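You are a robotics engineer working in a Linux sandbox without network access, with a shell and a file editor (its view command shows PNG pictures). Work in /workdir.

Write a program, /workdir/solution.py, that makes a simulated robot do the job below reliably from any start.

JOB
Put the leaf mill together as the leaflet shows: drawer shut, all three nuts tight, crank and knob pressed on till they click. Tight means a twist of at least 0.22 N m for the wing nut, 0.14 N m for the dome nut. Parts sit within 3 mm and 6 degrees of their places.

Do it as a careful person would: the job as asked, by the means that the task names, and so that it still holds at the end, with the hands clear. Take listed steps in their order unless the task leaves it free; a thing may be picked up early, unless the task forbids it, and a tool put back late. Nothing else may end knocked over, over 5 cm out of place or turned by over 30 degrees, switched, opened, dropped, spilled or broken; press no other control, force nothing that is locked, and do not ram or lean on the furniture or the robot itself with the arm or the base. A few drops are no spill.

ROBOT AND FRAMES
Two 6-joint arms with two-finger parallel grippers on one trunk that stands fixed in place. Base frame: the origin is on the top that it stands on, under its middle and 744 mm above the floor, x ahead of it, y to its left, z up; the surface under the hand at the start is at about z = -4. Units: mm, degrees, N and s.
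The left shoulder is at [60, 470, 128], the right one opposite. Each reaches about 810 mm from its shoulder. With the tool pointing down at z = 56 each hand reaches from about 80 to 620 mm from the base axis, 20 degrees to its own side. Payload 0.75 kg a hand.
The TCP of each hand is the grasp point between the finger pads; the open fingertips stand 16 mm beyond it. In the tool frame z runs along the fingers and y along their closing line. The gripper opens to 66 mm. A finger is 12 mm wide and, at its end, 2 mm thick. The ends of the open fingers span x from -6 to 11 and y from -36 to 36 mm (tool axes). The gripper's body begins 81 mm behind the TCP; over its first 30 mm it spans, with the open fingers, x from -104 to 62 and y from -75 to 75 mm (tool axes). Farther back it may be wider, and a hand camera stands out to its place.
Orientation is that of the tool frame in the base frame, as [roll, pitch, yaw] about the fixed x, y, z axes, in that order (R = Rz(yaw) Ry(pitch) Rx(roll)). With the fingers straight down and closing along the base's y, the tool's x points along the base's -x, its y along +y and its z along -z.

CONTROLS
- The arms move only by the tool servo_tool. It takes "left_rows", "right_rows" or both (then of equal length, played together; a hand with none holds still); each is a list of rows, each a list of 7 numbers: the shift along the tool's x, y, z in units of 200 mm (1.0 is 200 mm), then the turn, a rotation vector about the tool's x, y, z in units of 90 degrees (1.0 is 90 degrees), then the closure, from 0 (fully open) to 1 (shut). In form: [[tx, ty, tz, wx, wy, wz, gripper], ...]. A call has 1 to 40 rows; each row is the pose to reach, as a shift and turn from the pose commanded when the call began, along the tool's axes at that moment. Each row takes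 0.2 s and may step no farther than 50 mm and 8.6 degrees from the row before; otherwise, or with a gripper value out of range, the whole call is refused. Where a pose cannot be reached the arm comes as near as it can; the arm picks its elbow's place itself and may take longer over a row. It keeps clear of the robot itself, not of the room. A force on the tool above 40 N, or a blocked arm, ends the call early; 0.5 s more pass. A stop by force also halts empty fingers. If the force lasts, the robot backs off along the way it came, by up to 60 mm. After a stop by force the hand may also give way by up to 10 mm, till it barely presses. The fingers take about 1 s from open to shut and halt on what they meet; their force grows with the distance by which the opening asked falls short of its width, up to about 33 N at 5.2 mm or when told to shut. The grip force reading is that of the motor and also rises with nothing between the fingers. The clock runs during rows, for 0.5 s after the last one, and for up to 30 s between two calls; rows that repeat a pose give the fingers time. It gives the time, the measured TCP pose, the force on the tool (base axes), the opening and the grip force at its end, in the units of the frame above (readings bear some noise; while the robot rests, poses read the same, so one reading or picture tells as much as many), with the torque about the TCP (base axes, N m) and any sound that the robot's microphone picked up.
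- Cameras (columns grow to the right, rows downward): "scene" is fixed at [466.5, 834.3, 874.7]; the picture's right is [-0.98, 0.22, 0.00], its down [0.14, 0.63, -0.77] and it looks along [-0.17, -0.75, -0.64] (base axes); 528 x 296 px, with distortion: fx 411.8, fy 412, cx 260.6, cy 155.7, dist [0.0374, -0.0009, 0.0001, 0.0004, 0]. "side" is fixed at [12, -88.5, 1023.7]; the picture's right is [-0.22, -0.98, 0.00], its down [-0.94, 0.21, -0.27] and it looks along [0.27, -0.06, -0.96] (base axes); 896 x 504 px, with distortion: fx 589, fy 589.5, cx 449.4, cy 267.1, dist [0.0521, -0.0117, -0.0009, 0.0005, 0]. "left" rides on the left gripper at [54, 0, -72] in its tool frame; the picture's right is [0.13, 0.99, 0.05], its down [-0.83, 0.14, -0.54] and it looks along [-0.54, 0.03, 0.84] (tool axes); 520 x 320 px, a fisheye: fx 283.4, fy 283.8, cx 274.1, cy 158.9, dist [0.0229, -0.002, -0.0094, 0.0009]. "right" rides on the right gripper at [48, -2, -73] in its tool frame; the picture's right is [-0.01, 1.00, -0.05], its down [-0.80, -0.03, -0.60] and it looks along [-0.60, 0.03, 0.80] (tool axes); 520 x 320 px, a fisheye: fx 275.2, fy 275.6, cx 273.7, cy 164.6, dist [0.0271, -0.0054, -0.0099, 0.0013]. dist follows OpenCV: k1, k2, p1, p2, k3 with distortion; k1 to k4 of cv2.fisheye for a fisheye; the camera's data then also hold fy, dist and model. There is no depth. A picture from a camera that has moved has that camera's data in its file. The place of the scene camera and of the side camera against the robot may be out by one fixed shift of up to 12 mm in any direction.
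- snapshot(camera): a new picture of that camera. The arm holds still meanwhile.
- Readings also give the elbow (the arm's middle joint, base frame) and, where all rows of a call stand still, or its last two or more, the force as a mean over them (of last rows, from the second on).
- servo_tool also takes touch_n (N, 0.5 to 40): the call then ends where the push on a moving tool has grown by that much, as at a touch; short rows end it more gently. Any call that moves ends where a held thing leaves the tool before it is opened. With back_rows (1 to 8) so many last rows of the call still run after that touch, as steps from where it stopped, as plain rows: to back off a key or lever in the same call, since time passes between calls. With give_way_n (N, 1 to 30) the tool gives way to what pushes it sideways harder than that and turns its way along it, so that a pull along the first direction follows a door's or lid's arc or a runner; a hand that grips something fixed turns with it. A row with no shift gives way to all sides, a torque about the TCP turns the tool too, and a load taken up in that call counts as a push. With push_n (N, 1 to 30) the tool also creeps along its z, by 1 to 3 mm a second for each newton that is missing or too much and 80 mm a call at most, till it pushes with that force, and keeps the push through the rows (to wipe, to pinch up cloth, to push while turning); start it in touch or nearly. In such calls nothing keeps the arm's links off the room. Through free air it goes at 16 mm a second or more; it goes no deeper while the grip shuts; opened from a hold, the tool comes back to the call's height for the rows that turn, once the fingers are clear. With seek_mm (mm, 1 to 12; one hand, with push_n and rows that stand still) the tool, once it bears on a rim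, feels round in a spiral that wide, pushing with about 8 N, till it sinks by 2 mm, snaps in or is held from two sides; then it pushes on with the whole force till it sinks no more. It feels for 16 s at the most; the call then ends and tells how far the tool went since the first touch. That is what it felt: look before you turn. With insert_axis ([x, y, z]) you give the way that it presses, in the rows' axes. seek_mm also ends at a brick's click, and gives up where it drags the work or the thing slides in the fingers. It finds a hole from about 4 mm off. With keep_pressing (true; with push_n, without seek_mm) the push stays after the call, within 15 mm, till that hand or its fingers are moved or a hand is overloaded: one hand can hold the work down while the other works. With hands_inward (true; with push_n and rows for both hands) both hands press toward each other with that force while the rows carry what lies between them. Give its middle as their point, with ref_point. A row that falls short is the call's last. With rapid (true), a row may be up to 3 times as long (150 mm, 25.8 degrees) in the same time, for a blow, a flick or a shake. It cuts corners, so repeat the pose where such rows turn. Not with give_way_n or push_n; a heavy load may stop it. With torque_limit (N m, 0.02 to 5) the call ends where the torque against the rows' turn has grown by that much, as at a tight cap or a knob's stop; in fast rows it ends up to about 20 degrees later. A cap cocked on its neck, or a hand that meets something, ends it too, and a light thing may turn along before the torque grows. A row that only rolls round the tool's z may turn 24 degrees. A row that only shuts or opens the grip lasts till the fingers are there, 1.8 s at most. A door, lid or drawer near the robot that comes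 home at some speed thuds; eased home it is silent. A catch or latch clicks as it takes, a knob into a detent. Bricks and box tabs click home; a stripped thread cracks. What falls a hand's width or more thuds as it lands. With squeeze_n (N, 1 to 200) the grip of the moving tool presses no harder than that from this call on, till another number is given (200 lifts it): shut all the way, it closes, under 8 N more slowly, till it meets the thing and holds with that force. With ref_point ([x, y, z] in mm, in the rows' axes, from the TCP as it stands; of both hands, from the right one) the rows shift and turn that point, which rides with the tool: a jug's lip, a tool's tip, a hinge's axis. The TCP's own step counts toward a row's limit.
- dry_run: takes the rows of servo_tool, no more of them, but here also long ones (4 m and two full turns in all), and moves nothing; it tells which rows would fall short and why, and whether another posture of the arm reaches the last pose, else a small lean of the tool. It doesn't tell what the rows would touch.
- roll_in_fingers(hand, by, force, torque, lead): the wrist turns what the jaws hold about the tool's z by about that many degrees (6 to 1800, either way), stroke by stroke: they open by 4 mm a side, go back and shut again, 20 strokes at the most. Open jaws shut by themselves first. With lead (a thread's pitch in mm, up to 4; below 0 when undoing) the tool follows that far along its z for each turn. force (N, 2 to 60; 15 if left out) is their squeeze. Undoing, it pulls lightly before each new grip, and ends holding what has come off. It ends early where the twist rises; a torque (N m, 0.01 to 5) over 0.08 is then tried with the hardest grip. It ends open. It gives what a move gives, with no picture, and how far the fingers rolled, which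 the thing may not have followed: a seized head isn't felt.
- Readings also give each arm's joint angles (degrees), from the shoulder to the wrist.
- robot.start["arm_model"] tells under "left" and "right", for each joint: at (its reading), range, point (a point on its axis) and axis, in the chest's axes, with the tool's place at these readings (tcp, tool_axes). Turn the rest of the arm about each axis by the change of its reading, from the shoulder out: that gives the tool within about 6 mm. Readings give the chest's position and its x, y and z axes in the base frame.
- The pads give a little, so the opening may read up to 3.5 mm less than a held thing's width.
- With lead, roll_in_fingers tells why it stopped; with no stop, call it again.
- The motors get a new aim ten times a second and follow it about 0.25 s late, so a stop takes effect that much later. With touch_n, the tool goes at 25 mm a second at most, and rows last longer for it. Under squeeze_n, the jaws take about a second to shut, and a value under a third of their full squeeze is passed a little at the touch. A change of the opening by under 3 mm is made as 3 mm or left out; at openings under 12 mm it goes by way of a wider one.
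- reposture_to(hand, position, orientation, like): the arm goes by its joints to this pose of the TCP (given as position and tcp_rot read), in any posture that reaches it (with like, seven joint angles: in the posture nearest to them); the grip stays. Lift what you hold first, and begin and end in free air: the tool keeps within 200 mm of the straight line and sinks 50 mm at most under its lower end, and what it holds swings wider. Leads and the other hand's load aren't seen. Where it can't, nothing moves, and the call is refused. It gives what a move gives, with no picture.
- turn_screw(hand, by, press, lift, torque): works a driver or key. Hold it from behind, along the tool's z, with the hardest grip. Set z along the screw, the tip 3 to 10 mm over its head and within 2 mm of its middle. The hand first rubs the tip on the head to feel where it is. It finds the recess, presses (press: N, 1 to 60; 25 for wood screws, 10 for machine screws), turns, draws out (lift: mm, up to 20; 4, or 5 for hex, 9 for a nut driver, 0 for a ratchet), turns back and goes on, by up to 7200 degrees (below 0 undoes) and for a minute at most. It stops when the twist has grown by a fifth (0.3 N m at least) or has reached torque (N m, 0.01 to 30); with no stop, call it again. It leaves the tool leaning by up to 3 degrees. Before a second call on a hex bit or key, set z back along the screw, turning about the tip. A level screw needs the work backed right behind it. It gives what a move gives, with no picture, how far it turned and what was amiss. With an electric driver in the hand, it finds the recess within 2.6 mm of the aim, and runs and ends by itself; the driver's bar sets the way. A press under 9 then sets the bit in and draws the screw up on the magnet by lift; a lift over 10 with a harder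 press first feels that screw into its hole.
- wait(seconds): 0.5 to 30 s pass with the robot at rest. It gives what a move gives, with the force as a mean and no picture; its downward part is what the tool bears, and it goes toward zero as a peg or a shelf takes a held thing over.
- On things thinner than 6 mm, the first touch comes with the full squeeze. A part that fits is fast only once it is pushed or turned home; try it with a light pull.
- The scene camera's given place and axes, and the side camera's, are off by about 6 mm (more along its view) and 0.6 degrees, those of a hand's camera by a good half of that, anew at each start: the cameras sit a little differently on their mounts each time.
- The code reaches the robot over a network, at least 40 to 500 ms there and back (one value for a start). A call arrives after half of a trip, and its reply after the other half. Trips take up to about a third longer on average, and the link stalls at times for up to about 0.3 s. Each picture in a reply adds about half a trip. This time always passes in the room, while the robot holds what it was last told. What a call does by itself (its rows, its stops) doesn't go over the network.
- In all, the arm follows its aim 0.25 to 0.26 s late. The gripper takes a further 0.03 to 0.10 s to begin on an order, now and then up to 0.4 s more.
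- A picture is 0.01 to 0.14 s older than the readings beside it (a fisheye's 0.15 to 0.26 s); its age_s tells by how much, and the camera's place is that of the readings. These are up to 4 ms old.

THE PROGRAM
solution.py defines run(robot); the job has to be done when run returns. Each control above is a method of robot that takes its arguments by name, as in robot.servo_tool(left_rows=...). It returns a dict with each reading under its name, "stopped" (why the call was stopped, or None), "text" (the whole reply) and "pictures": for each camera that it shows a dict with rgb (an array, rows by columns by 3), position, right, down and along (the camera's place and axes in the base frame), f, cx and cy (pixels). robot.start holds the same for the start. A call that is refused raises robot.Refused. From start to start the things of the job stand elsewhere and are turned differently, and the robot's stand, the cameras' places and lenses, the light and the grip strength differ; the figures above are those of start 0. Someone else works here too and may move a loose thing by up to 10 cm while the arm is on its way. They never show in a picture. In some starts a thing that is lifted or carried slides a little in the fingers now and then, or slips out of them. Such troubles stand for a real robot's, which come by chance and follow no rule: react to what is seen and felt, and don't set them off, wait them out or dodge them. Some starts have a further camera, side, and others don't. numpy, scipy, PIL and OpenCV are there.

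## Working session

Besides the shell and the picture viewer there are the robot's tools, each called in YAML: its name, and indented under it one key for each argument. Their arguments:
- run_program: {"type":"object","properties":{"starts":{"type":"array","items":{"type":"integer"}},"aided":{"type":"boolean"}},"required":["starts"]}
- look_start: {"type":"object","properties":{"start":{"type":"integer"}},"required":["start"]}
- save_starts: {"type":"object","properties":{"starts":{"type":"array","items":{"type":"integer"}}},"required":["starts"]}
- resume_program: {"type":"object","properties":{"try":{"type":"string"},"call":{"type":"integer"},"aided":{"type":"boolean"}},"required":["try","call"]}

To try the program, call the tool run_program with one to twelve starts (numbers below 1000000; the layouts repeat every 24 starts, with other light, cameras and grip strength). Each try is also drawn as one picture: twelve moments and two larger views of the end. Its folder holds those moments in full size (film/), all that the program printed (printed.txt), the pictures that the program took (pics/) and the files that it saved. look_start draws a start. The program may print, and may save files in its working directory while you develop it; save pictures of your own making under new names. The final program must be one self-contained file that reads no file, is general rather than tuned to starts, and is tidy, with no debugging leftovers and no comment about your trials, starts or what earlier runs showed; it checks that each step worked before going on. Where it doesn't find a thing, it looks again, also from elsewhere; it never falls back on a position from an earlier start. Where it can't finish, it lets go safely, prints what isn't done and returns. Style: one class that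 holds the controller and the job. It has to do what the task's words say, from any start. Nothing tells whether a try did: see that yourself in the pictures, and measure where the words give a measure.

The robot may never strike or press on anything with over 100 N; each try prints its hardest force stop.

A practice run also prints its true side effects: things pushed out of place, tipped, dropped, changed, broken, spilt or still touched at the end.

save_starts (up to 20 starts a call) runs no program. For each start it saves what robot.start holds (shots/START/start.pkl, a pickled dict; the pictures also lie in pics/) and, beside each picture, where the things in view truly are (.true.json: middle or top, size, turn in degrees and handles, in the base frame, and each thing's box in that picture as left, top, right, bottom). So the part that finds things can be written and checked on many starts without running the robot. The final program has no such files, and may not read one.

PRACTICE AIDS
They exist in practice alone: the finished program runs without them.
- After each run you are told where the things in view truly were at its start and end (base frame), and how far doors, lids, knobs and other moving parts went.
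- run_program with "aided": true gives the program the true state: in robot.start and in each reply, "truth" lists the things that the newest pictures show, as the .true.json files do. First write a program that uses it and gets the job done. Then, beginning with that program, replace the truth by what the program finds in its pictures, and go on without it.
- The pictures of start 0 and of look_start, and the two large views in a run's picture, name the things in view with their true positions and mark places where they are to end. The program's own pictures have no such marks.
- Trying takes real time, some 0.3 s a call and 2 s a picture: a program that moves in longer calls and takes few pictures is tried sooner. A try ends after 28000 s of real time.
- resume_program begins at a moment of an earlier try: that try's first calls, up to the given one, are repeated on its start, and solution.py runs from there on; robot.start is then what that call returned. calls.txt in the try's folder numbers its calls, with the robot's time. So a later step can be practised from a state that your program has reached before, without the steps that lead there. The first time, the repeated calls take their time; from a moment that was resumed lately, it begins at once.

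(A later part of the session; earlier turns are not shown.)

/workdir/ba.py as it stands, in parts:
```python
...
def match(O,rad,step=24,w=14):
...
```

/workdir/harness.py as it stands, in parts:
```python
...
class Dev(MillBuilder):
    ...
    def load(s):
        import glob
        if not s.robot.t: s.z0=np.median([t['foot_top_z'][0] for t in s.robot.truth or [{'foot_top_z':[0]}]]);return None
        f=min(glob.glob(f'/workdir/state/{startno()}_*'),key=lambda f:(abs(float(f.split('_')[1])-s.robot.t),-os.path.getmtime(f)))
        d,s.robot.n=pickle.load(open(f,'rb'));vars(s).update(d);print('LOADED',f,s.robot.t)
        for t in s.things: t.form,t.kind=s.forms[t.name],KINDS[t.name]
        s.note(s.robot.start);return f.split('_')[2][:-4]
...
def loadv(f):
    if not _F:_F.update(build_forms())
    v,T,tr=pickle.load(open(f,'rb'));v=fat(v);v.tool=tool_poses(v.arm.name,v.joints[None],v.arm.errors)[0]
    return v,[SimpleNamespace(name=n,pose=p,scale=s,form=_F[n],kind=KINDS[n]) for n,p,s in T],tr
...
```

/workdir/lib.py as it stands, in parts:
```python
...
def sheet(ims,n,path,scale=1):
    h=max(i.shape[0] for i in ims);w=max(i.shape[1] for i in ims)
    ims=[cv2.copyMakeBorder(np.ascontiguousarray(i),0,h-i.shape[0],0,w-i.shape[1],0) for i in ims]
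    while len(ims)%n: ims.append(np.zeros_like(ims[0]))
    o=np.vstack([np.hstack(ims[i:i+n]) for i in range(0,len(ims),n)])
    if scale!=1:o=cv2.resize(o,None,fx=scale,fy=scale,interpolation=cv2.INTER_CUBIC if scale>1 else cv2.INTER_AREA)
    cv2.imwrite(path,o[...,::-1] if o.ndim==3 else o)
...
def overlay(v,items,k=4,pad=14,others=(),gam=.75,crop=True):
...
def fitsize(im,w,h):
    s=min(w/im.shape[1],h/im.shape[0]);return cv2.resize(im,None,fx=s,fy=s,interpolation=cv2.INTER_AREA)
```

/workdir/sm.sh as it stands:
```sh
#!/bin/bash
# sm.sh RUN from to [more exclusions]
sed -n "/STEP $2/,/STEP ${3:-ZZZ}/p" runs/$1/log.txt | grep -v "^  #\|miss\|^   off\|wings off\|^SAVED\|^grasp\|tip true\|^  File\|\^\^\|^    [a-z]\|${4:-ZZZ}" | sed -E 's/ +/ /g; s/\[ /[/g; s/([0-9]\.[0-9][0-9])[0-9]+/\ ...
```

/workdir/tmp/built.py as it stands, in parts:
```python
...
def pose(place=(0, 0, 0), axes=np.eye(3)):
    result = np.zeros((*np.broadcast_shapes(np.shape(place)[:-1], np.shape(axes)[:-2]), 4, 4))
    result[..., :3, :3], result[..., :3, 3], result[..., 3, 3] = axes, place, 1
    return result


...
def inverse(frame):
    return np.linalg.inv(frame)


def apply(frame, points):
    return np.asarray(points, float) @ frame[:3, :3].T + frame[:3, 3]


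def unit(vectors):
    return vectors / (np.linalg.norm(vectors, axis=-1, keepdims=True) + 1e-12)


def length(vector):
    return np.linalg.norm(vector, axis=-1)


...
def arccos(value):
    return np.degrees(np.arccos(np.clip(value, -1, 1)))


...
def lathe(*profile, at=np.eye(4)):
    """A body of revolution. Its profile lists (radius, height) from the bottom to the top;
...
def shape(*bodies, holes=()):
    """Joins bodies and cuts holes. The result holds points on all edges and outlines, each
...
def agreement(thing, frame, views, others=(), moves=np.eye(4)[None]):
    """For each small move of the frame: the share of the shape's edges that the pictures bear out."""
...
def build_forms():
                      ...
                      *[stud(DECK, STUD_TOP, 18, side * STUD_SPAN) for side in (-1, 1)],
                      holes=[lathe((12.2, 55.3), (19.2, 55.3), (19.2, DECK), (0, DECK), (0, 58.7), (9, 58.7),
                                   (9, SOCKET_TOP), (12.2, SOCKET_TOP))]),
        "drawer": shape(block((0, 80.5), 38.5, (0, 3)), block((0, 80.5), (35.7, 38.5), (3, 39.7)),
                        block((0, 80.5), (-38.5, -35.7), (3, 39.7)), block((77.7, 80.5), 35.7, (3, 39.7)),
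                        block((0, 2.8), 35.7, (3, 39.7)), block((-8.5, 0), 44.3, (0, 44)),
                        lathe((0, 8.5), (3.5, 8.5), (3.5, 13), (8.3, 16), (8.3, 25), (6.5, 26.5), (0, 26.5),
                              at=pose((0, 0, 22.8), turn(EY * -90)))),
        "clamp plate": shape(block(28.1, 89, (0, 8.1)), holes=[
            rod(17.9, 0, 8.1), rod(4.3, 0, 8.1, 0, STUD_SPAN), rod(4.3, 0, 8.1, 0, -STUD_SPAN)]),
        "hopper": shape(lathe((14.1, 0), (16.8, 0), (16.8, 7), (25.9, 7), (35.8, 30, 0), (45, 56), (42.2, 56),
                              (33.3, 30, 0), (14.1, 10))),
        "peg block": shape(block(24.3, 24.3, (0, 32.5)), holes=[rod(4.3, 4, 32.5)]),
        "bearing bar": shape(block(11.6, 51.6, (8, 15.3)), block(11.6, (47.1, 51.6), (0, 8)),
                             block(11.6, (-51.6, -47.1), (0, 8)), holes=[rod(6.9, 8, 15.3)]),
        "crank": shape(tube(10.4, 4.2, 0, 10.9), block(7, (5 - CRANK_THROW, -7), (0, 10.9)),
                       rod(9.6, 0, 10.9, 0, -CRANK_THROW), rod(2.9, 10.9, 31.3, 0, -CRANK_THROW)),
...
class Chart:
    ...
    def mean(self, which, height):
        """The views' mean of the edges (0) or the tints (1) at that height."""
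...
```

View /workdir/tmp/a.png

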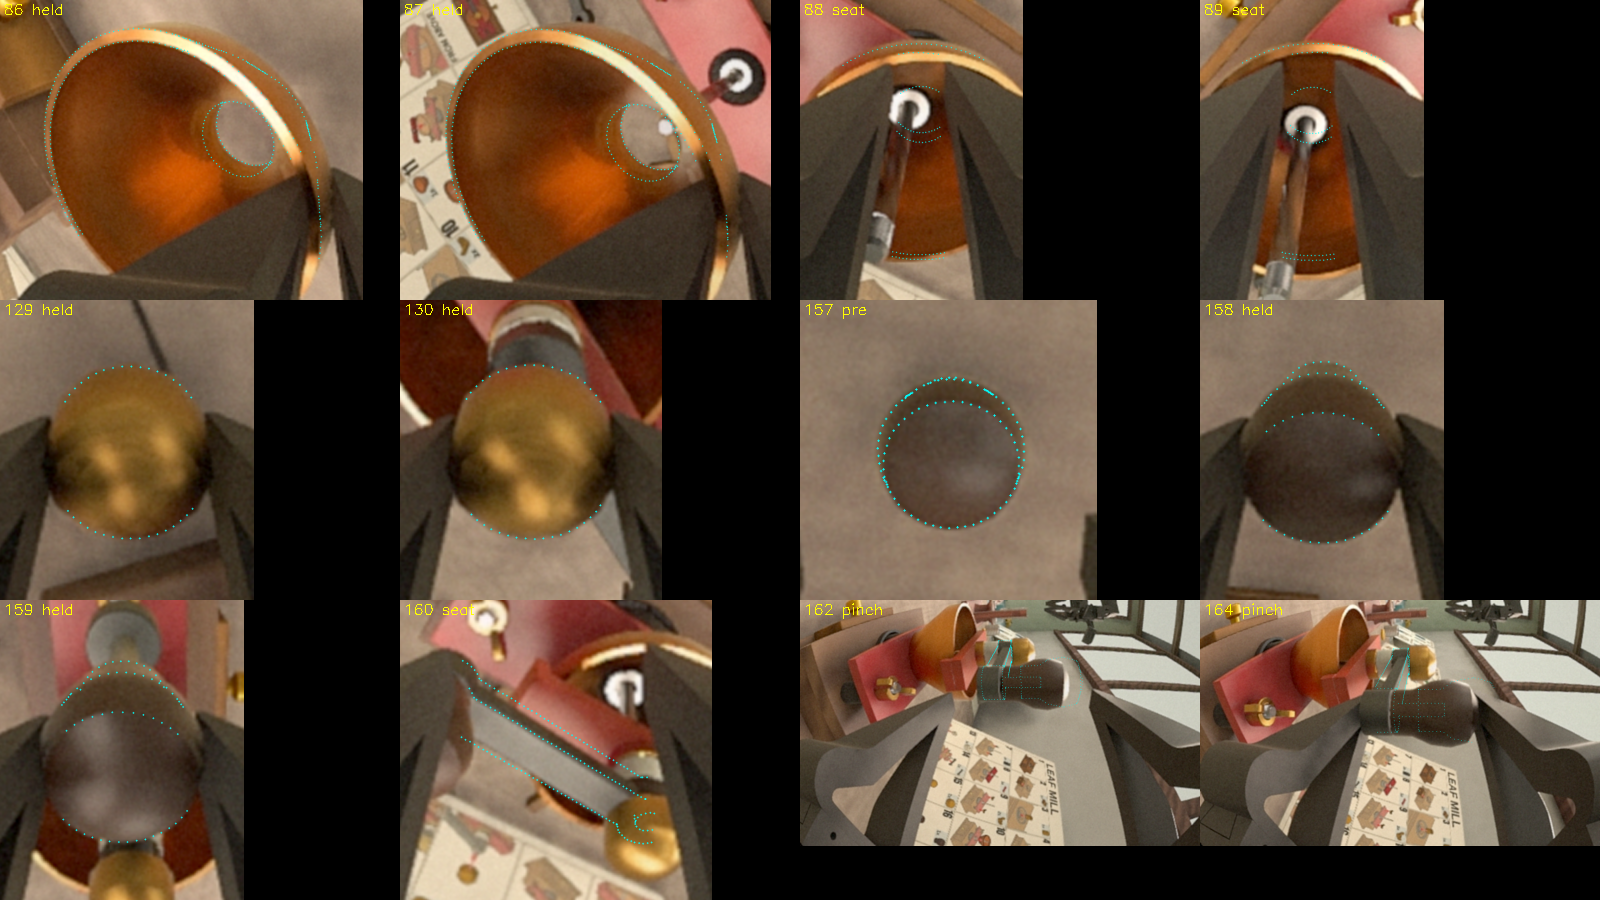

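```bash
cd /workdir; grep -H "^grip hopper" runs/03*/log.txt | sed -E 's/ +/ /g; s/runs.//; s/.log.txt//' | cut -c1-110; python - <<'E'
import re,glob,numpy as np
for f in sorted(glob.glob('runs/0[23]*/log.txt')):
    n=0
    for l in open(f):
        m=re.match(r'grip ([a-z ]+) ([\d.]+) \[(.*?)\] \[(.*?)\]',l)
        if m:
            n+=1;d=np.array(m[3].split(),float);r=np.array(m[4].split(),float)
            if m[1] not in('hopper',) and (abs(d).max()>1.0 or float(m[2])<.27): print(f[5:16],m[1],m[2],d,r)
        if 'left the' in l or 'thud' in l: print(f[5:16],l[:40],l[-130:].strip())
E
for s in 0 1 2 3 4 5; do ./sm.sh 038_start$s hopper bearing 'refit\|width\|^grip\|^spindle\|STEP' | tr '\n' ' '; echo; done
```

```text
031_start6:grip hopper 0.35 [-0.45 -0.49 -0.27] [ 0.52 -0.12 0. ]
031_start6:grip hopper 0.24 [-0.12 -1.88 -0.57] [ 1.4 -0.28 -0. ]
031_start6:grip hopper 0.26 [ 0.25 -0.06 -0.3 ] [ 0.62 0.33 -0. ]
032_start6:grip hopper 0.42 [-0.5 -1.93 -0.03] [ 1.66 -0.62 0.71]
032_start6:grip hopper 0.51 [-0.43 -4.01 0.03] [ 2.25 -0.28 0.19]
032_start6:grip hopper 0.45 [-0.14 -0.63 0.65] [ 0.24 -0.38 -0.59]
038_start1:grip hopper 0.57 [ 0.18 -6.35 -2.55] [ 5.32 -0.68 3.03]
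038_start1:grip hopper 0.54 [-3.56 5.04 -1.12] [-3.44 -2.26 2.74]
038_start1:grip hopper 0.55 [-0.09 0.12 0.11] [-0.04 0.46 -2.03]
038_start4:grip hopper 0.42 [-0.44 -2.53 -0.33] [ 1.79 -1.12 -1.38]
038_start4:grip hopper 0.5 [-0.21 -0.27 0.31] [-1.59 0.92 -0.38]
038_start5:grip hopper 0.39 [ 0.02 -4.44 -1.9 ] [ 3.18 1.08 -0.51]
038_start5:grip hopper 0.5 [-1.52 -2.25 1.69] [ 1.09 -1.49 -0.76]
020_start0/ drawer 0.36 [ 0.53 -1.23 -0.68] [ 1.24  0.76 -0.57]
020_start4/ drawer 0.47 [-1.44 -0.    0.  ] [ 0.17 -0.03 -0.22]
020_start6/ drawer 0.39 [ 1.04 -0.94 -0.46] [1.41 0.28 0.11]
020_start6/ cone burr 0.4 [1.09 0.26 0.07] [-0.07 -0.14  0.  ]
022_start6/ spacer 0.6 [ 1.02 -0.21 -0.06] [0.07 0.26 0.  ]
030_start6/   #573 1218s r 7  [339.4, -12.1, 122.3]  1] Tz 0.03 o 20.5 0.0 ['stopped in row 4 (right hand): the held thing left the tool; the commanded pose is now the measured one']
030_start6/   #744 1626s r 7  [343.5, -159.7, 125.3] 1] Tz 0.02 o 20.5 0.1 ['stopped in row 3 (right hand): the held thing left the tool; the commanded pose is now the measured one']
033_start6/ dome nut 0.57 [1.3  0.01 0.05] [ 0.03 -0.02 -0.  ]
038_start0/ drawer 0.29 [ 1.21  1.09 -1.3 ] [-0.46  1.27  1.11]
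038_start1/ drawer 0.39 [ 1.37  1.11 -1.31] [-0.53  0.95  1.16]
038_start1/   #681 1525s r 7  [300.1, 7.0, 133.7] [- ] Tz -0.01 o 20.9 0.0 ['stopped in row 3 (right hand): the held thing left the tool; the commanded pose is now the measured one']
038_start1/   #833 1893s r 7  [305.1, -146.0, 132.5] 2] Tz 0.02 o 20.1 0.1 ['stopped in row 3 (right hand): the held thing left the tool; the commanded pose is now the measured one']
038_start2/ drawer 0.29 [ 1.74  0.59 -0.55] [0.18 1.09 0.22]
038_start2/ drawer 0.37 [ 1.48  0.39 -2.27] [0.75 3.   0.17]
038_start4/ drawer 0.41 [ 0.74 -0.68 -1.27] [0.87 0.61 0.1 ]
038_start4/   #719 1666s r 7  [331.5, -61.0, 131.6]  ] Tz -0.02 o 21.6 0.1 ['stopped in row 3 (right hand): the held thing left the tool; the commanded pose is now the measured one']
038_start4/ nylon collar 0.26 [-0.    0.1  -0.01] [ 0.01 -0.12  0.  ]
038_start5/ drawer 0.34 [ 0.27 -0.5  -1.4 ] [ 0.72  0.87 -0.61]
038_start5/ drawer 0.48 [ 0.03  0.27 -1.06] [-0.95  0.15  0.44]
038_start5/   #669 1455s r 7  [345.0, -38.1, 128.8]  .2] Tz 0.0 o 19.2 0.0 ['stopped in row 4 (right hand): the held thing left the tool; the commanded pose is now the measured one']
038_start5/   #852 1894s r 7  [349.3, -186.2, 129.1] ] Tz -0.03 o 19.0 0.0 ['stopped in row 4 (right hand): the held thing left the tool; the commanded pose is now the measured one']
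 
 spindle [301, -75, 134] 93 1 [62.29 207.97]  pressed 5 [0.5 0.2 -0.1] measure hopper 0.48 [0.31 0.14 101.02] -135.4 tilt 0.3 copper hopper [302, -76, 127] -104 0 [101.47 156.73] copper hopper [302, -76, 127] -104 0 [101.47 156.73]  
 
 
 spindle [327, -145, 136] 163 0 [62.79 207.7 ]  pressed 5 [-0. 0.6 0.1] measure hopper 0.54 [0.36 0.82 98.87] 75 tilt 0.3 copper hopper [327, -144, 130] -133 0 [101.44 157.47] copper hopper [327, -144, 130] -133 0 [101.44 157.47]  
 spindle [344, -116, 132] 145 2 [63.17 207.85]  pressed 5 [-0.7 0.4 1.2] measure hopper 0.56 [0.02 0.15 100.73] 74.8 tilt 0.3 copper hopper [345, -114, 126] -112 0 [101.89 157.92] copper hopper [345, -114, 126] -112 0 [101.89 157.92]  
```

```bash
cd /workdir; sed -n '/STEP hopper/,/STEP bearing/p' runs/040_start27/log.txt | grep -v miss | tail -n 62 | sed -E 's/ +/ /g; s/\[-?17[0-9.]*, [-0-9., ]*\]//; s/\{.touch_n.: 14\}//; s/Tz [-0-9.]*//' | cut -c1-110 | awk '/^ off/{printf " %s",$0;next}{printf "\n%s",$0}'
```

```text
 #894 2268s r 6  [304.8, -62.3, 151.4] [-164.1, 0.5, -111.0] F [-1.6, -0.1, 5.8]  o 4.4 32.9   off [-1.1 1.9 4. ] z 104.6
STUCK hopper 1
 #895 2271s r 5  [305.7, -64.4, 155.1] [-164.4, -0.1, -110.9] F [-1.5, -2.0, -1.9]  o 4.2 33.0   off [-0.3 -0.2 1. ] z 108.2
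 #896 2272s r 3 [305.9, -64.0, 153.9] [-164.4, 0.3, -111.3] F [0.7, 2.2, 1.9]  o 4.2 33.0 
 #897 2274s r 6  [305.6, -62.5, 152.3] [-164.1, 0.5, -110.7] F [-1.6, -0.6, 6.0]  o 4.3 33.3   off [0.2 2.2 4.9] z 105.5
STUCK hopper 2
 #898 2277s r 5  [306.1, -63.6, 155.7] [-164.5, 0.0, -110.9] F [-1.3, -3.0, -2.0]  o 4.2 32.5   off [-0.5 -0.4 0.6] z 108.7
 #899 2278s r 3 [306.5, -62.7, 155.4] [-164.5, 0.0, -110.9] F [-1.3, -4.2, -2.2]  o 4.2 33.3 
 #900 2280s r 6  [305.0, -61.0, 151.3] [-164.2, 0.4, -110.7] F [-0.8, 2.1, 6.9]  o 4.3 32.5   off [-1. 2.5 3.8] z 104.5
STUCK hopper 3
 #901 2283s r 6  [306.8, -64.4, 154.9] [-164.3, 0.3, -111.0] F [0.9, 1.6, -0.9]  o 4.2 33.0   off [-0. 0.4 1.1] z 108.1
 #902 2285s r 3 [308.3, -64.8, 154.9] [-164.5, 0.4, -110.9] F [0.5, 1.3, 0.5]  o 4.2 33.4 
 #903 2286s r 3 [307.0, -65.7, 154.4] [-164.4, -0.2, -111.1] F [-1.4, -3.3, -1.1]  o 4.2 33.2 
 #904 2288s r 3 [307.7, -64.7, 154.0] [-164.4, 0.2, -111.3] F [0.0, 1.9, 2.6]  o 4.2 33.3 
 #905 2290s r 6  [306.6, -63.2, 152.1] [-164.1, 0.5, -111.1] F [-0.7, 1.3, 7.7]  o 4.2 33.1   off [0. 1.6 4.7] z 105.4
STUCK hopper 4
 #906 2292s r 5  [305.8, -64.2, 154.2] [-164.3, 0.0, -111.0] F [-1.0, -2.5, -0.7]  o 4.2 33.3   off [ 0.5 -0.6 -0.5] z 107.4
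 #907 2294s r 3 [305.5, -64.5, 154.6] [-164.4, -0.1, -111.0] F [-1.1, -1.9, -0.9]  o 4.2 32.7 
 #908 2296s r 6  [306.3, -62.7, 152.1] [-164.0, 0.4, -110.9] F [-1.1, 0.4, 5.5]  o 4.2 32.6   off [1.5 1.2 4.8] z 105.4
STUCK hopper 5
 #909 2298s r 5  [306.2, -63.2, 154.1] [-164.4, -0.1, -110.8] F [-2.1, -3.1, -1.3]  o 4.0 33.5   off [-1.2 0. -0.8] z 107.2
 #910 2300s r 3 [306.4, -63.5, 155.2] [-164.5, -0.2, -111.1] F [-1.3, -0.4, -0.6]  o 4.0 32.6 
 #911 2301s r 3 [306.8, -63.5, 155.2] [-164.5, -0.1, -111.0] F [0.9, 1.3, 0.2]  o 4.0 33.1 
 #912 2304s r 6  [307.1, -61.2, 151.4] [-164.1, 0.6, -110.7] F [-0.6, 2.3, 8.1]  o 4.2 33.1   off [0.2 2.6 4. ] z 104.6
STUCK hopper 6
 #913 2306s r 6  [306.2, -65.3, 153.3] [-164.3, 0.0, -110.2] F [3.2, 3.9, -0.3]  o 4.0 33.0   off [ 0.5 0.3 -0.7] z 106.5
 #914 2308s r 3 [305.8, -65.4, 154.1] [-164.4, 0.1, -110.7] F [-0.5, -2.4, -1.4]  o 4.0 32.6 
 #915 2310s r 6  [306.2, -63.7, 151.6] [-164.3, 0.7, -110.8] F [-1.6, -0.7, 5.8]  o 4.2 32.3   off [0.5 2.1 4. ] z 104.7
STUCK hopper 7
 #916 2312s r 5  [306.6, -62.4, 153.5] [-164.6, 0.1, -110.7] F [-1.0, -3.5, -2.1]  o 4.0 33.0   off [ 0.8 0.5 -0.8] z 106.4
 #917 2314s r 3 [306.3, -63.1, 153.8] [-164.5, 0.0, -111.2] F [-0.7, 0.1, -1.3]  o 4.0 32.8 
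 #918 2316s r 6  [305.9, -60.7, 150.2] [-164.0, 0.6, -111.0] F [-0.5, 2.1, 6.6]  o 4.2 32.9   off [0.8 2.2 2.8] z 103.5
 #919 2318s r 7 [302.4, -60.3, 146.8] [-164.4, 0.2, -109.9] F [0.8, 5.4, 8.1]  o 4.5 32.5 
 pressed 5 [-3.5 4.4 -0.9]
 #920 2321s r 7 [302.3, -60.3, 146.7] [-164.3, 0.1, -109.7] F [0.7, 2.9, 4.1]  o 4.5 32.9 
 #921 2322s r 2 [302.3, -60.3, 146.8] [-164.3, 0.2, -110.0] F [1.4, 1.6, -0.1]  o 13.7 0.1 
 #922 2324s r 3 [302.6, -60.0, 150.1] [-164.3, 0.4, -110.0] F [0.3, 0.2, -2.9]  o 13.5 0.0 
 #923 2329s r 19 [303.5, -62.7, 267.7] [-164.2, 0.4, -110.0] F [-1.5, -4.5, -2.9]  o 13.5 0.1 
 #924 2333s r 16 [319.5, -99.6, 184.1]  F [3.4, 4.7, 1.5]  o 13.5 0.0 
 #926 2339s r 20 [319.8, -58.0, 187.0]  F [2.5, 4.1, 0.6]  o 13.5 0.1 
 #927 2340s r 3 [319.7, -58.3, 183.4]  F [3.4, 4.2, 0.4]  o 13.5 0.1 
measure hopper 0.34 [ -2.12 4.4 100.92] 61.4 tilt 1.5
TRUE copper hopper [347.0, -85.0, 123.0] -91.0 10 [87.0, 159.0] mill z [ 96.38 169.43]
TRUE copper hopper [347.0, -85.0, 123.0] -91.0 10 [87.0, 159.0] mill z [ 96.38 169.43]
 #929 2342s r wait {'seconds': 0.5} [319.7, -58.3, 183.4]  F [3.2, 3.8, 1.4]  o 13.5 0.1 
SAVED hopper call 929 2342.5
STEP bearing bar cpu 141 wall 2793
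```

```bash
cd /workdir; cat > tmp/hop.py <<'E'
import sys;sys.path.insert(0,'/workdir')
from harness import *
import glob
ims=[]
for f in ['040_start27/v087','038_start4/v077','038_start1/v0','038_start5/v0']:
  for g in sorted(glob.glob('runs/'+f+'*held.pkl'))[::-1]:
    v,T,tr=loadv(g);t=T[0]
    if t.name!='hopper': continue
    d={x['name']:x for x in tr};base=[x for x in T if x.name=='base'][0]
    c=apply(t.pose,[0,0,28])-base.pose[:3,3]
    print(g,'est',c[:2],t.pose[:2,2]*57,'true',np.subtract(d['copper hopper']['centre'],d['clamp plate']['centre'])[:2],d['copper hopper']['tilt'],d['copper hopper']['size'],t.scale, 'pad in hopper',apply(inverse(t.pose)@v.tool,PAD-4*EZ)/t.scale,length(apply(inverse(t.pose)@v.tool,PAD-4*EZ)[:2])/t.scale)
    ims.append(fitsize(overlay(v,[(t,t.pose)],k=3,pad=10),800,640));break
sheet(ims,2,'tmp/a.png')
E
python tmp/hop.py
```

```text
runs/040_start27/v087_held.pkl est [-3.12 -0.9 ] [-0.74 -0.34] true [-3. -2.] 0 [87.0, 87.0, 55.0] 0.985630715289545 pad in hopper [-2.79 41.52 42.88] 41.61123141968089
runs/038_start4/v077_held.pkl est [-0.41  0.56] [1.71 0.82] true [0. 1.] 2 [92.0, 92.0, 58.0] 1.0351286735261886 pad in hopper [-0.32 41.38 42.15] 41.38327767311442
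runs/038_start1/v085_held.pkl est [0.8  3.69] [0.05 0.97] true [1. 2.] 1 [88.0, 88.0, 56.0] 0.9953594515793261 pad in hopper [ 0.74 41.75 44.71] 41.756701598075956
runs/038_start5/v086_held.pkl est [ 0.04 -3.7 ] [-1.61 -2.68] true [ 2. -4.] 3 [87.0, 87.0, 55.0] 0.98149486200316 pad in hopper [-0.51 42.33 44.51] 42.32899198603449
```

View /workdir/tmp/a.png

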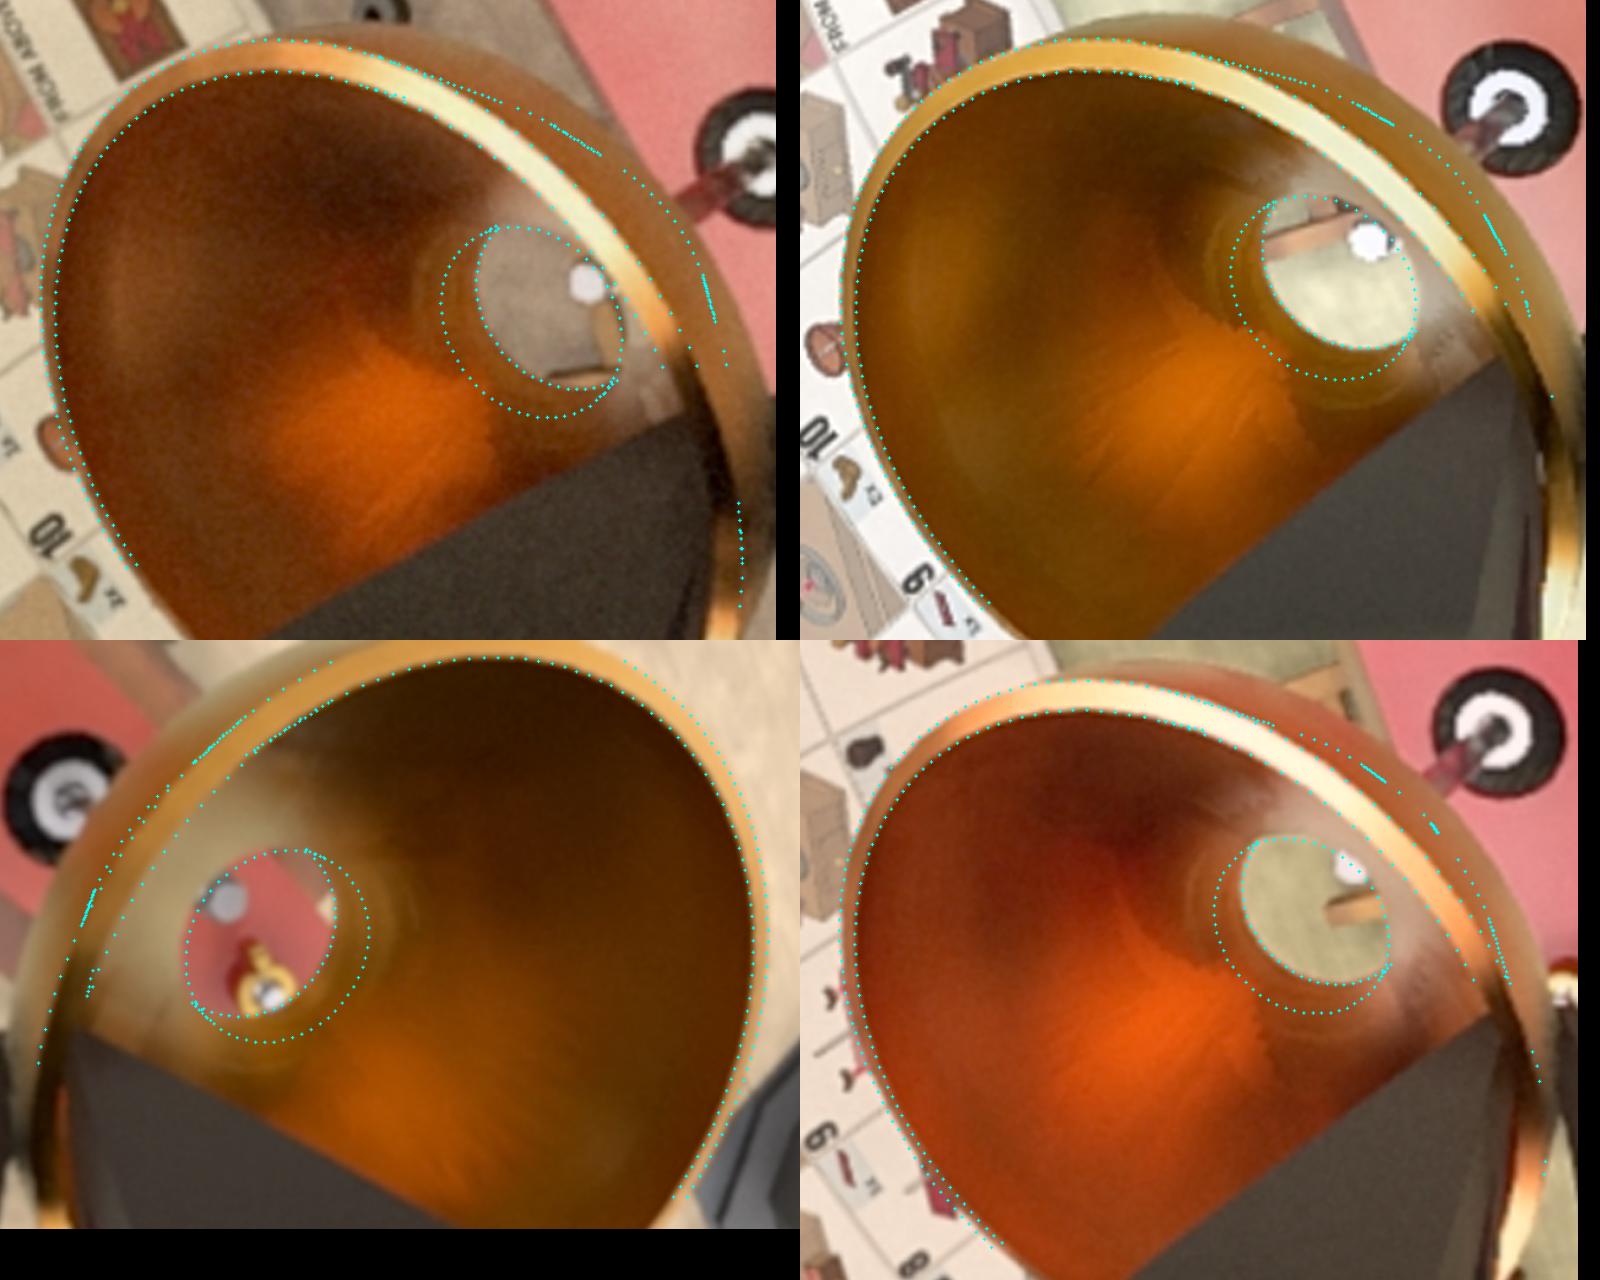

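```bash
cd /workdir; cat > dl.sh <<'E'
#!/bin/bash
sed -E 's/ +/ /g; s/\[-?1[67][0-9.]*, [-0-9., ]*\]//; s/\{.touch_n.: 14\}//' | grep -v miss | cut -c1-${W:-110} | awk '/^ off|^STUCK|^ twist|^ pressed/{printf " %s",$0;next}{printf "\n%s",$0}'
E
chmod +x dl.sh; sed -n '/refit knob/,/STEP end/p' runs/040_start27/log.txt | ./dl.sh | (head -32; echo ...; tail -n 22) ; sed -n '/refit knob/,/STEP end/p' runs/040_start27/log.txt | ./dl.sh | tail -n 20; grep -h "twist" runs/040_start27/log.txt | tr -d '\n' | sed 's/ *twist/;/g'
```

```text
refit knob 0.83 [-0.34 0.02 0. ]
 #1358 3397s r 8 [453.6, -369.7, 44.6]  F [-0.2, -0.3, 1.3] Tz 0.03 o 41.0 0.0 
 #1359 3399s r 3 [453.6, -371.3, 44.3]  F [-2.9, -1.3, -0.3] Tz 0.0 o 41.0 0.1 
 #1360 3401s r 8 [454.1, -370.4, 23.2]  F [0.2, -0.6, 1.7] Tz -0.01 o 41.0 0.0 
 #1361 3403s r 2 [454.5, -370.3, 22.3]  F [-0.4, -0.1, 2.6] Tz -0.01 o 26.1 33.2 
width knob 26.1 27.0
 #1362 3406s r 8 [454.8, -370.2, 42.4]  F [0.5, -0.5, -2.8] Tz 0.01 o 26.1 32.5 
 wide 0.4 0.55
SLID
grip knob 0.55 [ 0.97 -0.28 -1.58] [-0.02 0.61 -0. ]
 #1364 3411s r 20 [390.6, -201.3, 262.0]  F [-3.2, -2.0, -2.5] Tz -0.01 o 26.1 33.0 
 #1365 3414s r 9 [353.7, -155.4, 247.9]  F [3.6, 2.7, 1.5] Tz 0.01 o 26.1 32.8 
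 wide 0.48 0.49
grip knob 0.48 [-0.26 -0.06 -0.02] [-0.01 -0.08 -0. ]
 #1367 3417s r 6 [354.6, -154.9, 243.2]  F [2.1, 2.4, 1.3] Tz 0.03 o 26.1 33.3 
 #1368 3419s r 5 [354.6, -154.9, 243.2]  F [1.5, 1.0, 0.3] Tz -0.01 o 26.1 33.2 
 #1369 3421s r 5 [354.2, -155.3, 240.3]  F [2.3, 3.1, 0.5] Tz 0.0 o 26.1 32.7 
 #1370 3422s r 3 [354.2, -155.3, 240.3]  F [3.4, 3.0, 1.3] Tz 0.01 o 26.1 33.1 
 #1371 3424s r 3 [354.2, -155.3, 240.3]  F [3.3, 3.0, 1.4] Tz 0.02 o 26.1 32.9 
 #1372 3426s r 7  [356.7, -158.3, 235.4]  F [3.2, 0.4, 4.7] Tz 0.01 o 26.1 33.4   off [ 2.8 -2.5 3.1] z 216.0 STUCK knob 1
 #1373 3428s r 6  [354.5, -156.9, 235.8]  F [-1.6, -2.5, -1.7] Tz 0.0 o 26.1 33.0   off [ 0.8 -0.8 -2.1] z 216.4
 #1374 3430s r 3 [354.0, -156.0, 236.0]  F [-2.8, -2.9, -2.0] Tz -0.01 o 26.1 33.0 
 #1375 3432s r 5  [354.5, -157.7, 234.6]  F [3.3, 2.8, 4.8] Tz -0.01 o 26.1 33.6   off [ 1.1 -1.5 2.3] z 215.1 STUCK knob 2
 #1376 3434s r 5  [354.1, -155.1, 236.1]  F [-2.7, -3.5, -1.7] Tz -0.04 o 26.1 33.2   off [ 0. -0.1 -1. ] z 216.7
 #1377 3435s r 3 [354.2, -155.1, 236.1]  F [-1.1, -1.4, -1.6] Tz -0.01 o 26.1 33.4 
 #1378 3437s r 5  [355.3, -156.7, 233.9]  F [2.6, 2.2, 6.0] Tz 0.0 o 26.1 33.4   off [ 1.3 -1.7 1.6] z 214.4
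 #1379 3439s r 6  [354.9, -155.8, 230.2]  F [0.8, 0.1, 6.4] Tz 0.01 o 26.1 33.3   off [ 1. -0.4 2.7] z 210.6 STUCK knob 1
 #1380 3441s r 5  [354.0, -155.8, 230.5]  F [-1.3, -0.6, -0.2] Tz -0.04 o 26.1 33.0   off [ 0.4 0.4 -2.2] z 211.0
 #1381 3443s r 3 [353.2, -156.2, 232.3]  F [-1.6, -1.9, -1.6] Tz -0.01 o 26.1 33.0 
 #1382 3445s r 6  [353.4, -155.7, 229.0]  F [2.6, 2.8, 1.2] Tz 0.0 o 26.1 33.1   off [-0.2 0.4 1.6] z 209.4
 #1383 3447s r 6  [353.6, -156.7, 228.0]  F [2.8, 1.7, 5.5] Tz 0.04 o 26.1 33.1   off [ 0.1 -0.5 5. ] z 208.4 STUCK knob 1
...
 #1463 3597s r 6  [353.2, -157.7, 225.7]  F [1.5, 0.4, 1.6] Tz -0.01 o 26.0 32.9   off [ 0.7 -1. 2.7] z 206.1 STUCK knob 23
 #1464 3599s r 2 [352.2, -157.0, 225.8]  F [0.6, 1.6, 0.7] Tz 0.02 o 35.0 0.1 
 #1465 3601s r 9 [351.7, -157.8, 260.8]  F [-2.5, -2.6, -2.8] Tz -0.01 o 35.0 0.0 
 #1466 3606s r 19 [311.3, -156.8, 244.3]  F [2.5, 3.0, 1.4] Tz 0.0 o 35.0 0.1 
 #1468 3612s r 20 [391.0, -142.8, 275.5]  F [-2.9, -3.5, -2.1] Tz -0.01 o 35.0 0.0 
 #1469 3615s r 9 [398.9, -142.2, 243.3]  F [3.3, 3.9, 2.4] Tz -0.03 o 35.0 0.0 
measure crank 0.36 [ 1.61 -1.23 184.52] -2.1 tilt 1.0
TRUE crank [352.0, -126.0, 189.0] -87.0 2  mill z [181.61 217.12]
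 #1471 3621s r 20 [340.8, -175.7, 283.1] [128.9, 40.3, -119.8] F [3.1, 1.8, 1.3] Tz 0.05 o 66.0 0.0 
 #1472 3626s r 20 [365.2, -219.1, 199.3] [90.1, 1.8, -175.3] F [1.3, 0.3, 1.3] Tz -0.07 o 66.0 0.0 
 #1473 3627s r 3 [365.2, -219.3, 194.4] [90.2, 1.9, -175.3] F [0.2, -0.1, 0.8] Tz -0.02 o 66.0 0.1 
 #1474 3630s r 8 [361.9, -198.4, 194.3] [90.0, 2.0, -175.4] F [-1.6, -1.0, 1.1] Tz 0.1 o 66.0 0.2 
 #1476 3633s r 9 [358.4, -168.8, 194.9] [90.0, 1.8, -175.2] F [-2.2, -1.2, 1.1] Tz 0.04 o 66.0 0.1 
 #1478 3640s r 2 [359.2, -168.4, 195.2] [89.9, 1.7, -175.5] F [-2.9, -0.3, 0.1] Tz -0.03 o 44.6 32.8 ['heard: 
TRUE crank [352.0, -126.0, 189.0] -87.0 2  mill z [181.61 217.12]
 #1480 3643s r 7 [359.2, -168.4, 195.2] [89.9, 1.6, -175.5] F [-1.1, -0.1, -0.1] Tz -0.1 o 44.6 32.1 
squeezed 45.25021319663118 True
 #1481 3644s r 2 [358.7, -168.6, 195.9] [89.7, 1.8, -175.3] F [-0.2, 0.6, 0.8] Tz -0.02 o 65.7 0.0 
 #1482 3648s r 10 [362.8, -218.2, 194.9] [89.8, 1.5, -175.3] F [2.2, -0.1, -1.2] Tz -0.11 o 65.7 0.1 
 #1483 3649s r wait {'seconds': 0.5} [362.8, -218.2, 194.9] [89.8, 1.5, -175.3] F [2.4, 0.0, -0.3] Tz -0.09 o 
SAVED knob call 1483 3648.9
STEP end cpu 161 wall 5067 #1465 3601s r 9 [351.7, -157.8, 260.8]  F [-2.5, -2.6, -2.8] Tz -0.01 o 35.0 0.0 
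 #1466 3606s r 19 [311.3, -156.8, 244.3]  F [2.5, 3.0, 1.4] Tz 0.0 o 35.0 0.1 
 #1468 3612s r 20 [391.0, -142.8, 275.5]  F [-2.9, -3.5, -2.1] Tz -0.01 o 35.0 0.0 
 #1469 3615s r 9 [398.9, -142.2, 243.3]  F [3.3, 3.9, 2.4] Tz -0.03 o 35.0 0.0 
measure crank 0.36 [ 1.61 -1.23 184.52] -2.1 tilt 1.0
TRUE crank [352.0, -126.0, 189.0] -87.0 2  mill z [181.61 217.12]
 #1471 3621s r 20 [340.8, -175.7, 283.1] [128.9, 40.3, -119.8] F [3.1, 1.8, 1.3] Tz 0.05 o 66.0 0.0 
 #1472 3626s r 20 [365.2, -219.1, 199.3] [90.1, 1.8, -175.3] F [1.3, 0.3, 1.3] Tz -0.07 o 66.0 0.0 
 #1473 3627s r 3 [365.2, -219.3, 194.4] [90.2, 1.9, -175.3] F [0.2, -0.1, 0.8] Tz -0.02 o 66.0 0.1 
 #1474 3630s r 8 [361.9, -198.4, 194.3] [90.0, 2.0, -175.4] F [-1.6, -1.0, 1.1] Tz 0.1 o 66.0 0.2 
 #1476 3633s r 9 [358.4, -168.8, 194.9] [90.0, 1.8, -175.2] F [-2.2, -1.2, 1.1] Tz 0.04 o 66.0 0.1 
 #1478 3640s r 2 [359.2, -168.4, 195.2] [89.9, 1.7, -175.5] F [-2.9, -0.3, 0.1] Tz -0.03 o 44.6 32.8 ['heard: 
TRUE crank [352.0, -126.0, 189.0] -87.0 2  mill z [181.61 217.12]
 #1480 3643s r 7 [359.2, -168.4, 195.2] [89.9, 1.6, -175.5] F [-1.1, -0.1, -0.1] Tz -0.1 o 44.6 32.1 
squeezed 45.25021319663118 True
 #1481 3644s r 2 [358.7, -168.6, 195.9] [89.7, 1.8, -175.3] F [-0.2, 0.6, 0.8] Tz -0.02 o 65.7 0.0 
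 #1482 3648s r 10 [362.8, -218.2, 194.9] [89.8, 1.5, -175.3] F [2.2, -0.1, -1.2] Tz -0.11 o 65.7 0.1 
 #1483 3649s r wait {'seconds': 0.5} [362.8, -218.2, 194.9] [89.8, 1.5, -175.3] F [2.4, 0.0, -0.3] Tz -0.09 o 
SAVED knob call 1483 3648.9
STEP end cpu 161 wall 5067; -6 0.01; -14 0.03; -22 0.01; -31 -0.03; -39 0.01; -46 0.3; -51 0.5; 6 0.01; -2 -0.01; -11 -0.02; -20 0.02; -28 0.02; -34 0.32; -40 0.47; 125 0.11; 120 0.16; 116 0.21; 112 0.23; 108 0.24; 105 0.27; 101 0.28; 126 0.15; 121 0.2; 118 0.29
```

```bash
cd /workdir; cat > tmp/hop2.py <<'E'
import sys;sys.path.insert(0,'/workdir')
from harness import *
import glob
D=[]
for g in sorted(glob.glob('runs/0[34][80]_*/v*held.pkl')):
    v,T,tr=pickle.load(open(g,'rb'))
    if T[0][0]=='hopper': v,T,tr=loadv(g);D.append((v,T[0],[x for x in tr if 'hopper' in x['name']][0]['tilt']))
def form(a,b,c): return shape(lathe((14.1, 0), (16.8, 0), (16.8, 7), (25.9, 7), (a,20,0),(b, 32, 0),(c,44,0), (45, 56), (42.2, 56),(c-2.8,44,0),(b-3, 32, 0),(a-3.5,20,0),(21,11,0), (14.1, 10)))
for p in [(31.5,36.5,40.8),(34,39,42.4),(35,40,43),(36,41,43.7),(37,41.5,44),(38,42.5,44.5),(33,39.5,43.4),(34,40.5,44)]:
    F=form(*p);q=[];R=[]
    for v,t,tl in D:
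        t.form=F;P,qq=fit(t,t.pose,[v],[2,2,2,3,3,0]);q.append(agreement(t,P,[v])[0]);G=inverse(P)@v.tool;c=apply(G,PAD-4*EZ)/t.scale
        R.append((length(c[:2]),c[2],np.degrees(np.arcsin(G[:2,2]@unit(c[:2]))),arccos(P[2,2])-tl))
    print(p,np.mean(q).round(3),np.mean(R,0),np.std(R,0))
E
python tmp/hop2.py
```

```text
(31.5, 36.5, 40.8) 0.689 [ 41.61  44.2  -14.81   0.75] [0.93 1.12 1.64 0.81]
(34, 39, 42.4) 0.705 [ 41.42  43.93 -14.94   0.71] [0.8  1.18 1.69 0.73]
(35, 40, 43) 0.702 [ 41.65  44.1  -14.91   0.63] [0.82 0.96 1.55 0.69]
(36, 41, 43.7) 0.675 [ 41.56  44.2  -14.77   0.77] [1.03 1.11 1.66 0.81]
(37, 41.5, 44) 0.654 [ 41.48  44.16 -14.76   0.79] [1.01 1.14 1.67 0.84]
(38, 42.5, 44.5) 0.639 [ 41.44  44.12 -14.76   0.78] [1.03 1.14 1.68 0.87]
(33, 39.5, 43.4) 0.711 [ 41.55  43.95 -14.99   0.58] [0.81 1.06 1.6  0.65]
(34, 40.5, 44) 0.689 [ 41.54  44.14 -14.81   0.73] [0.98 1.06 1.63 0.77]
```

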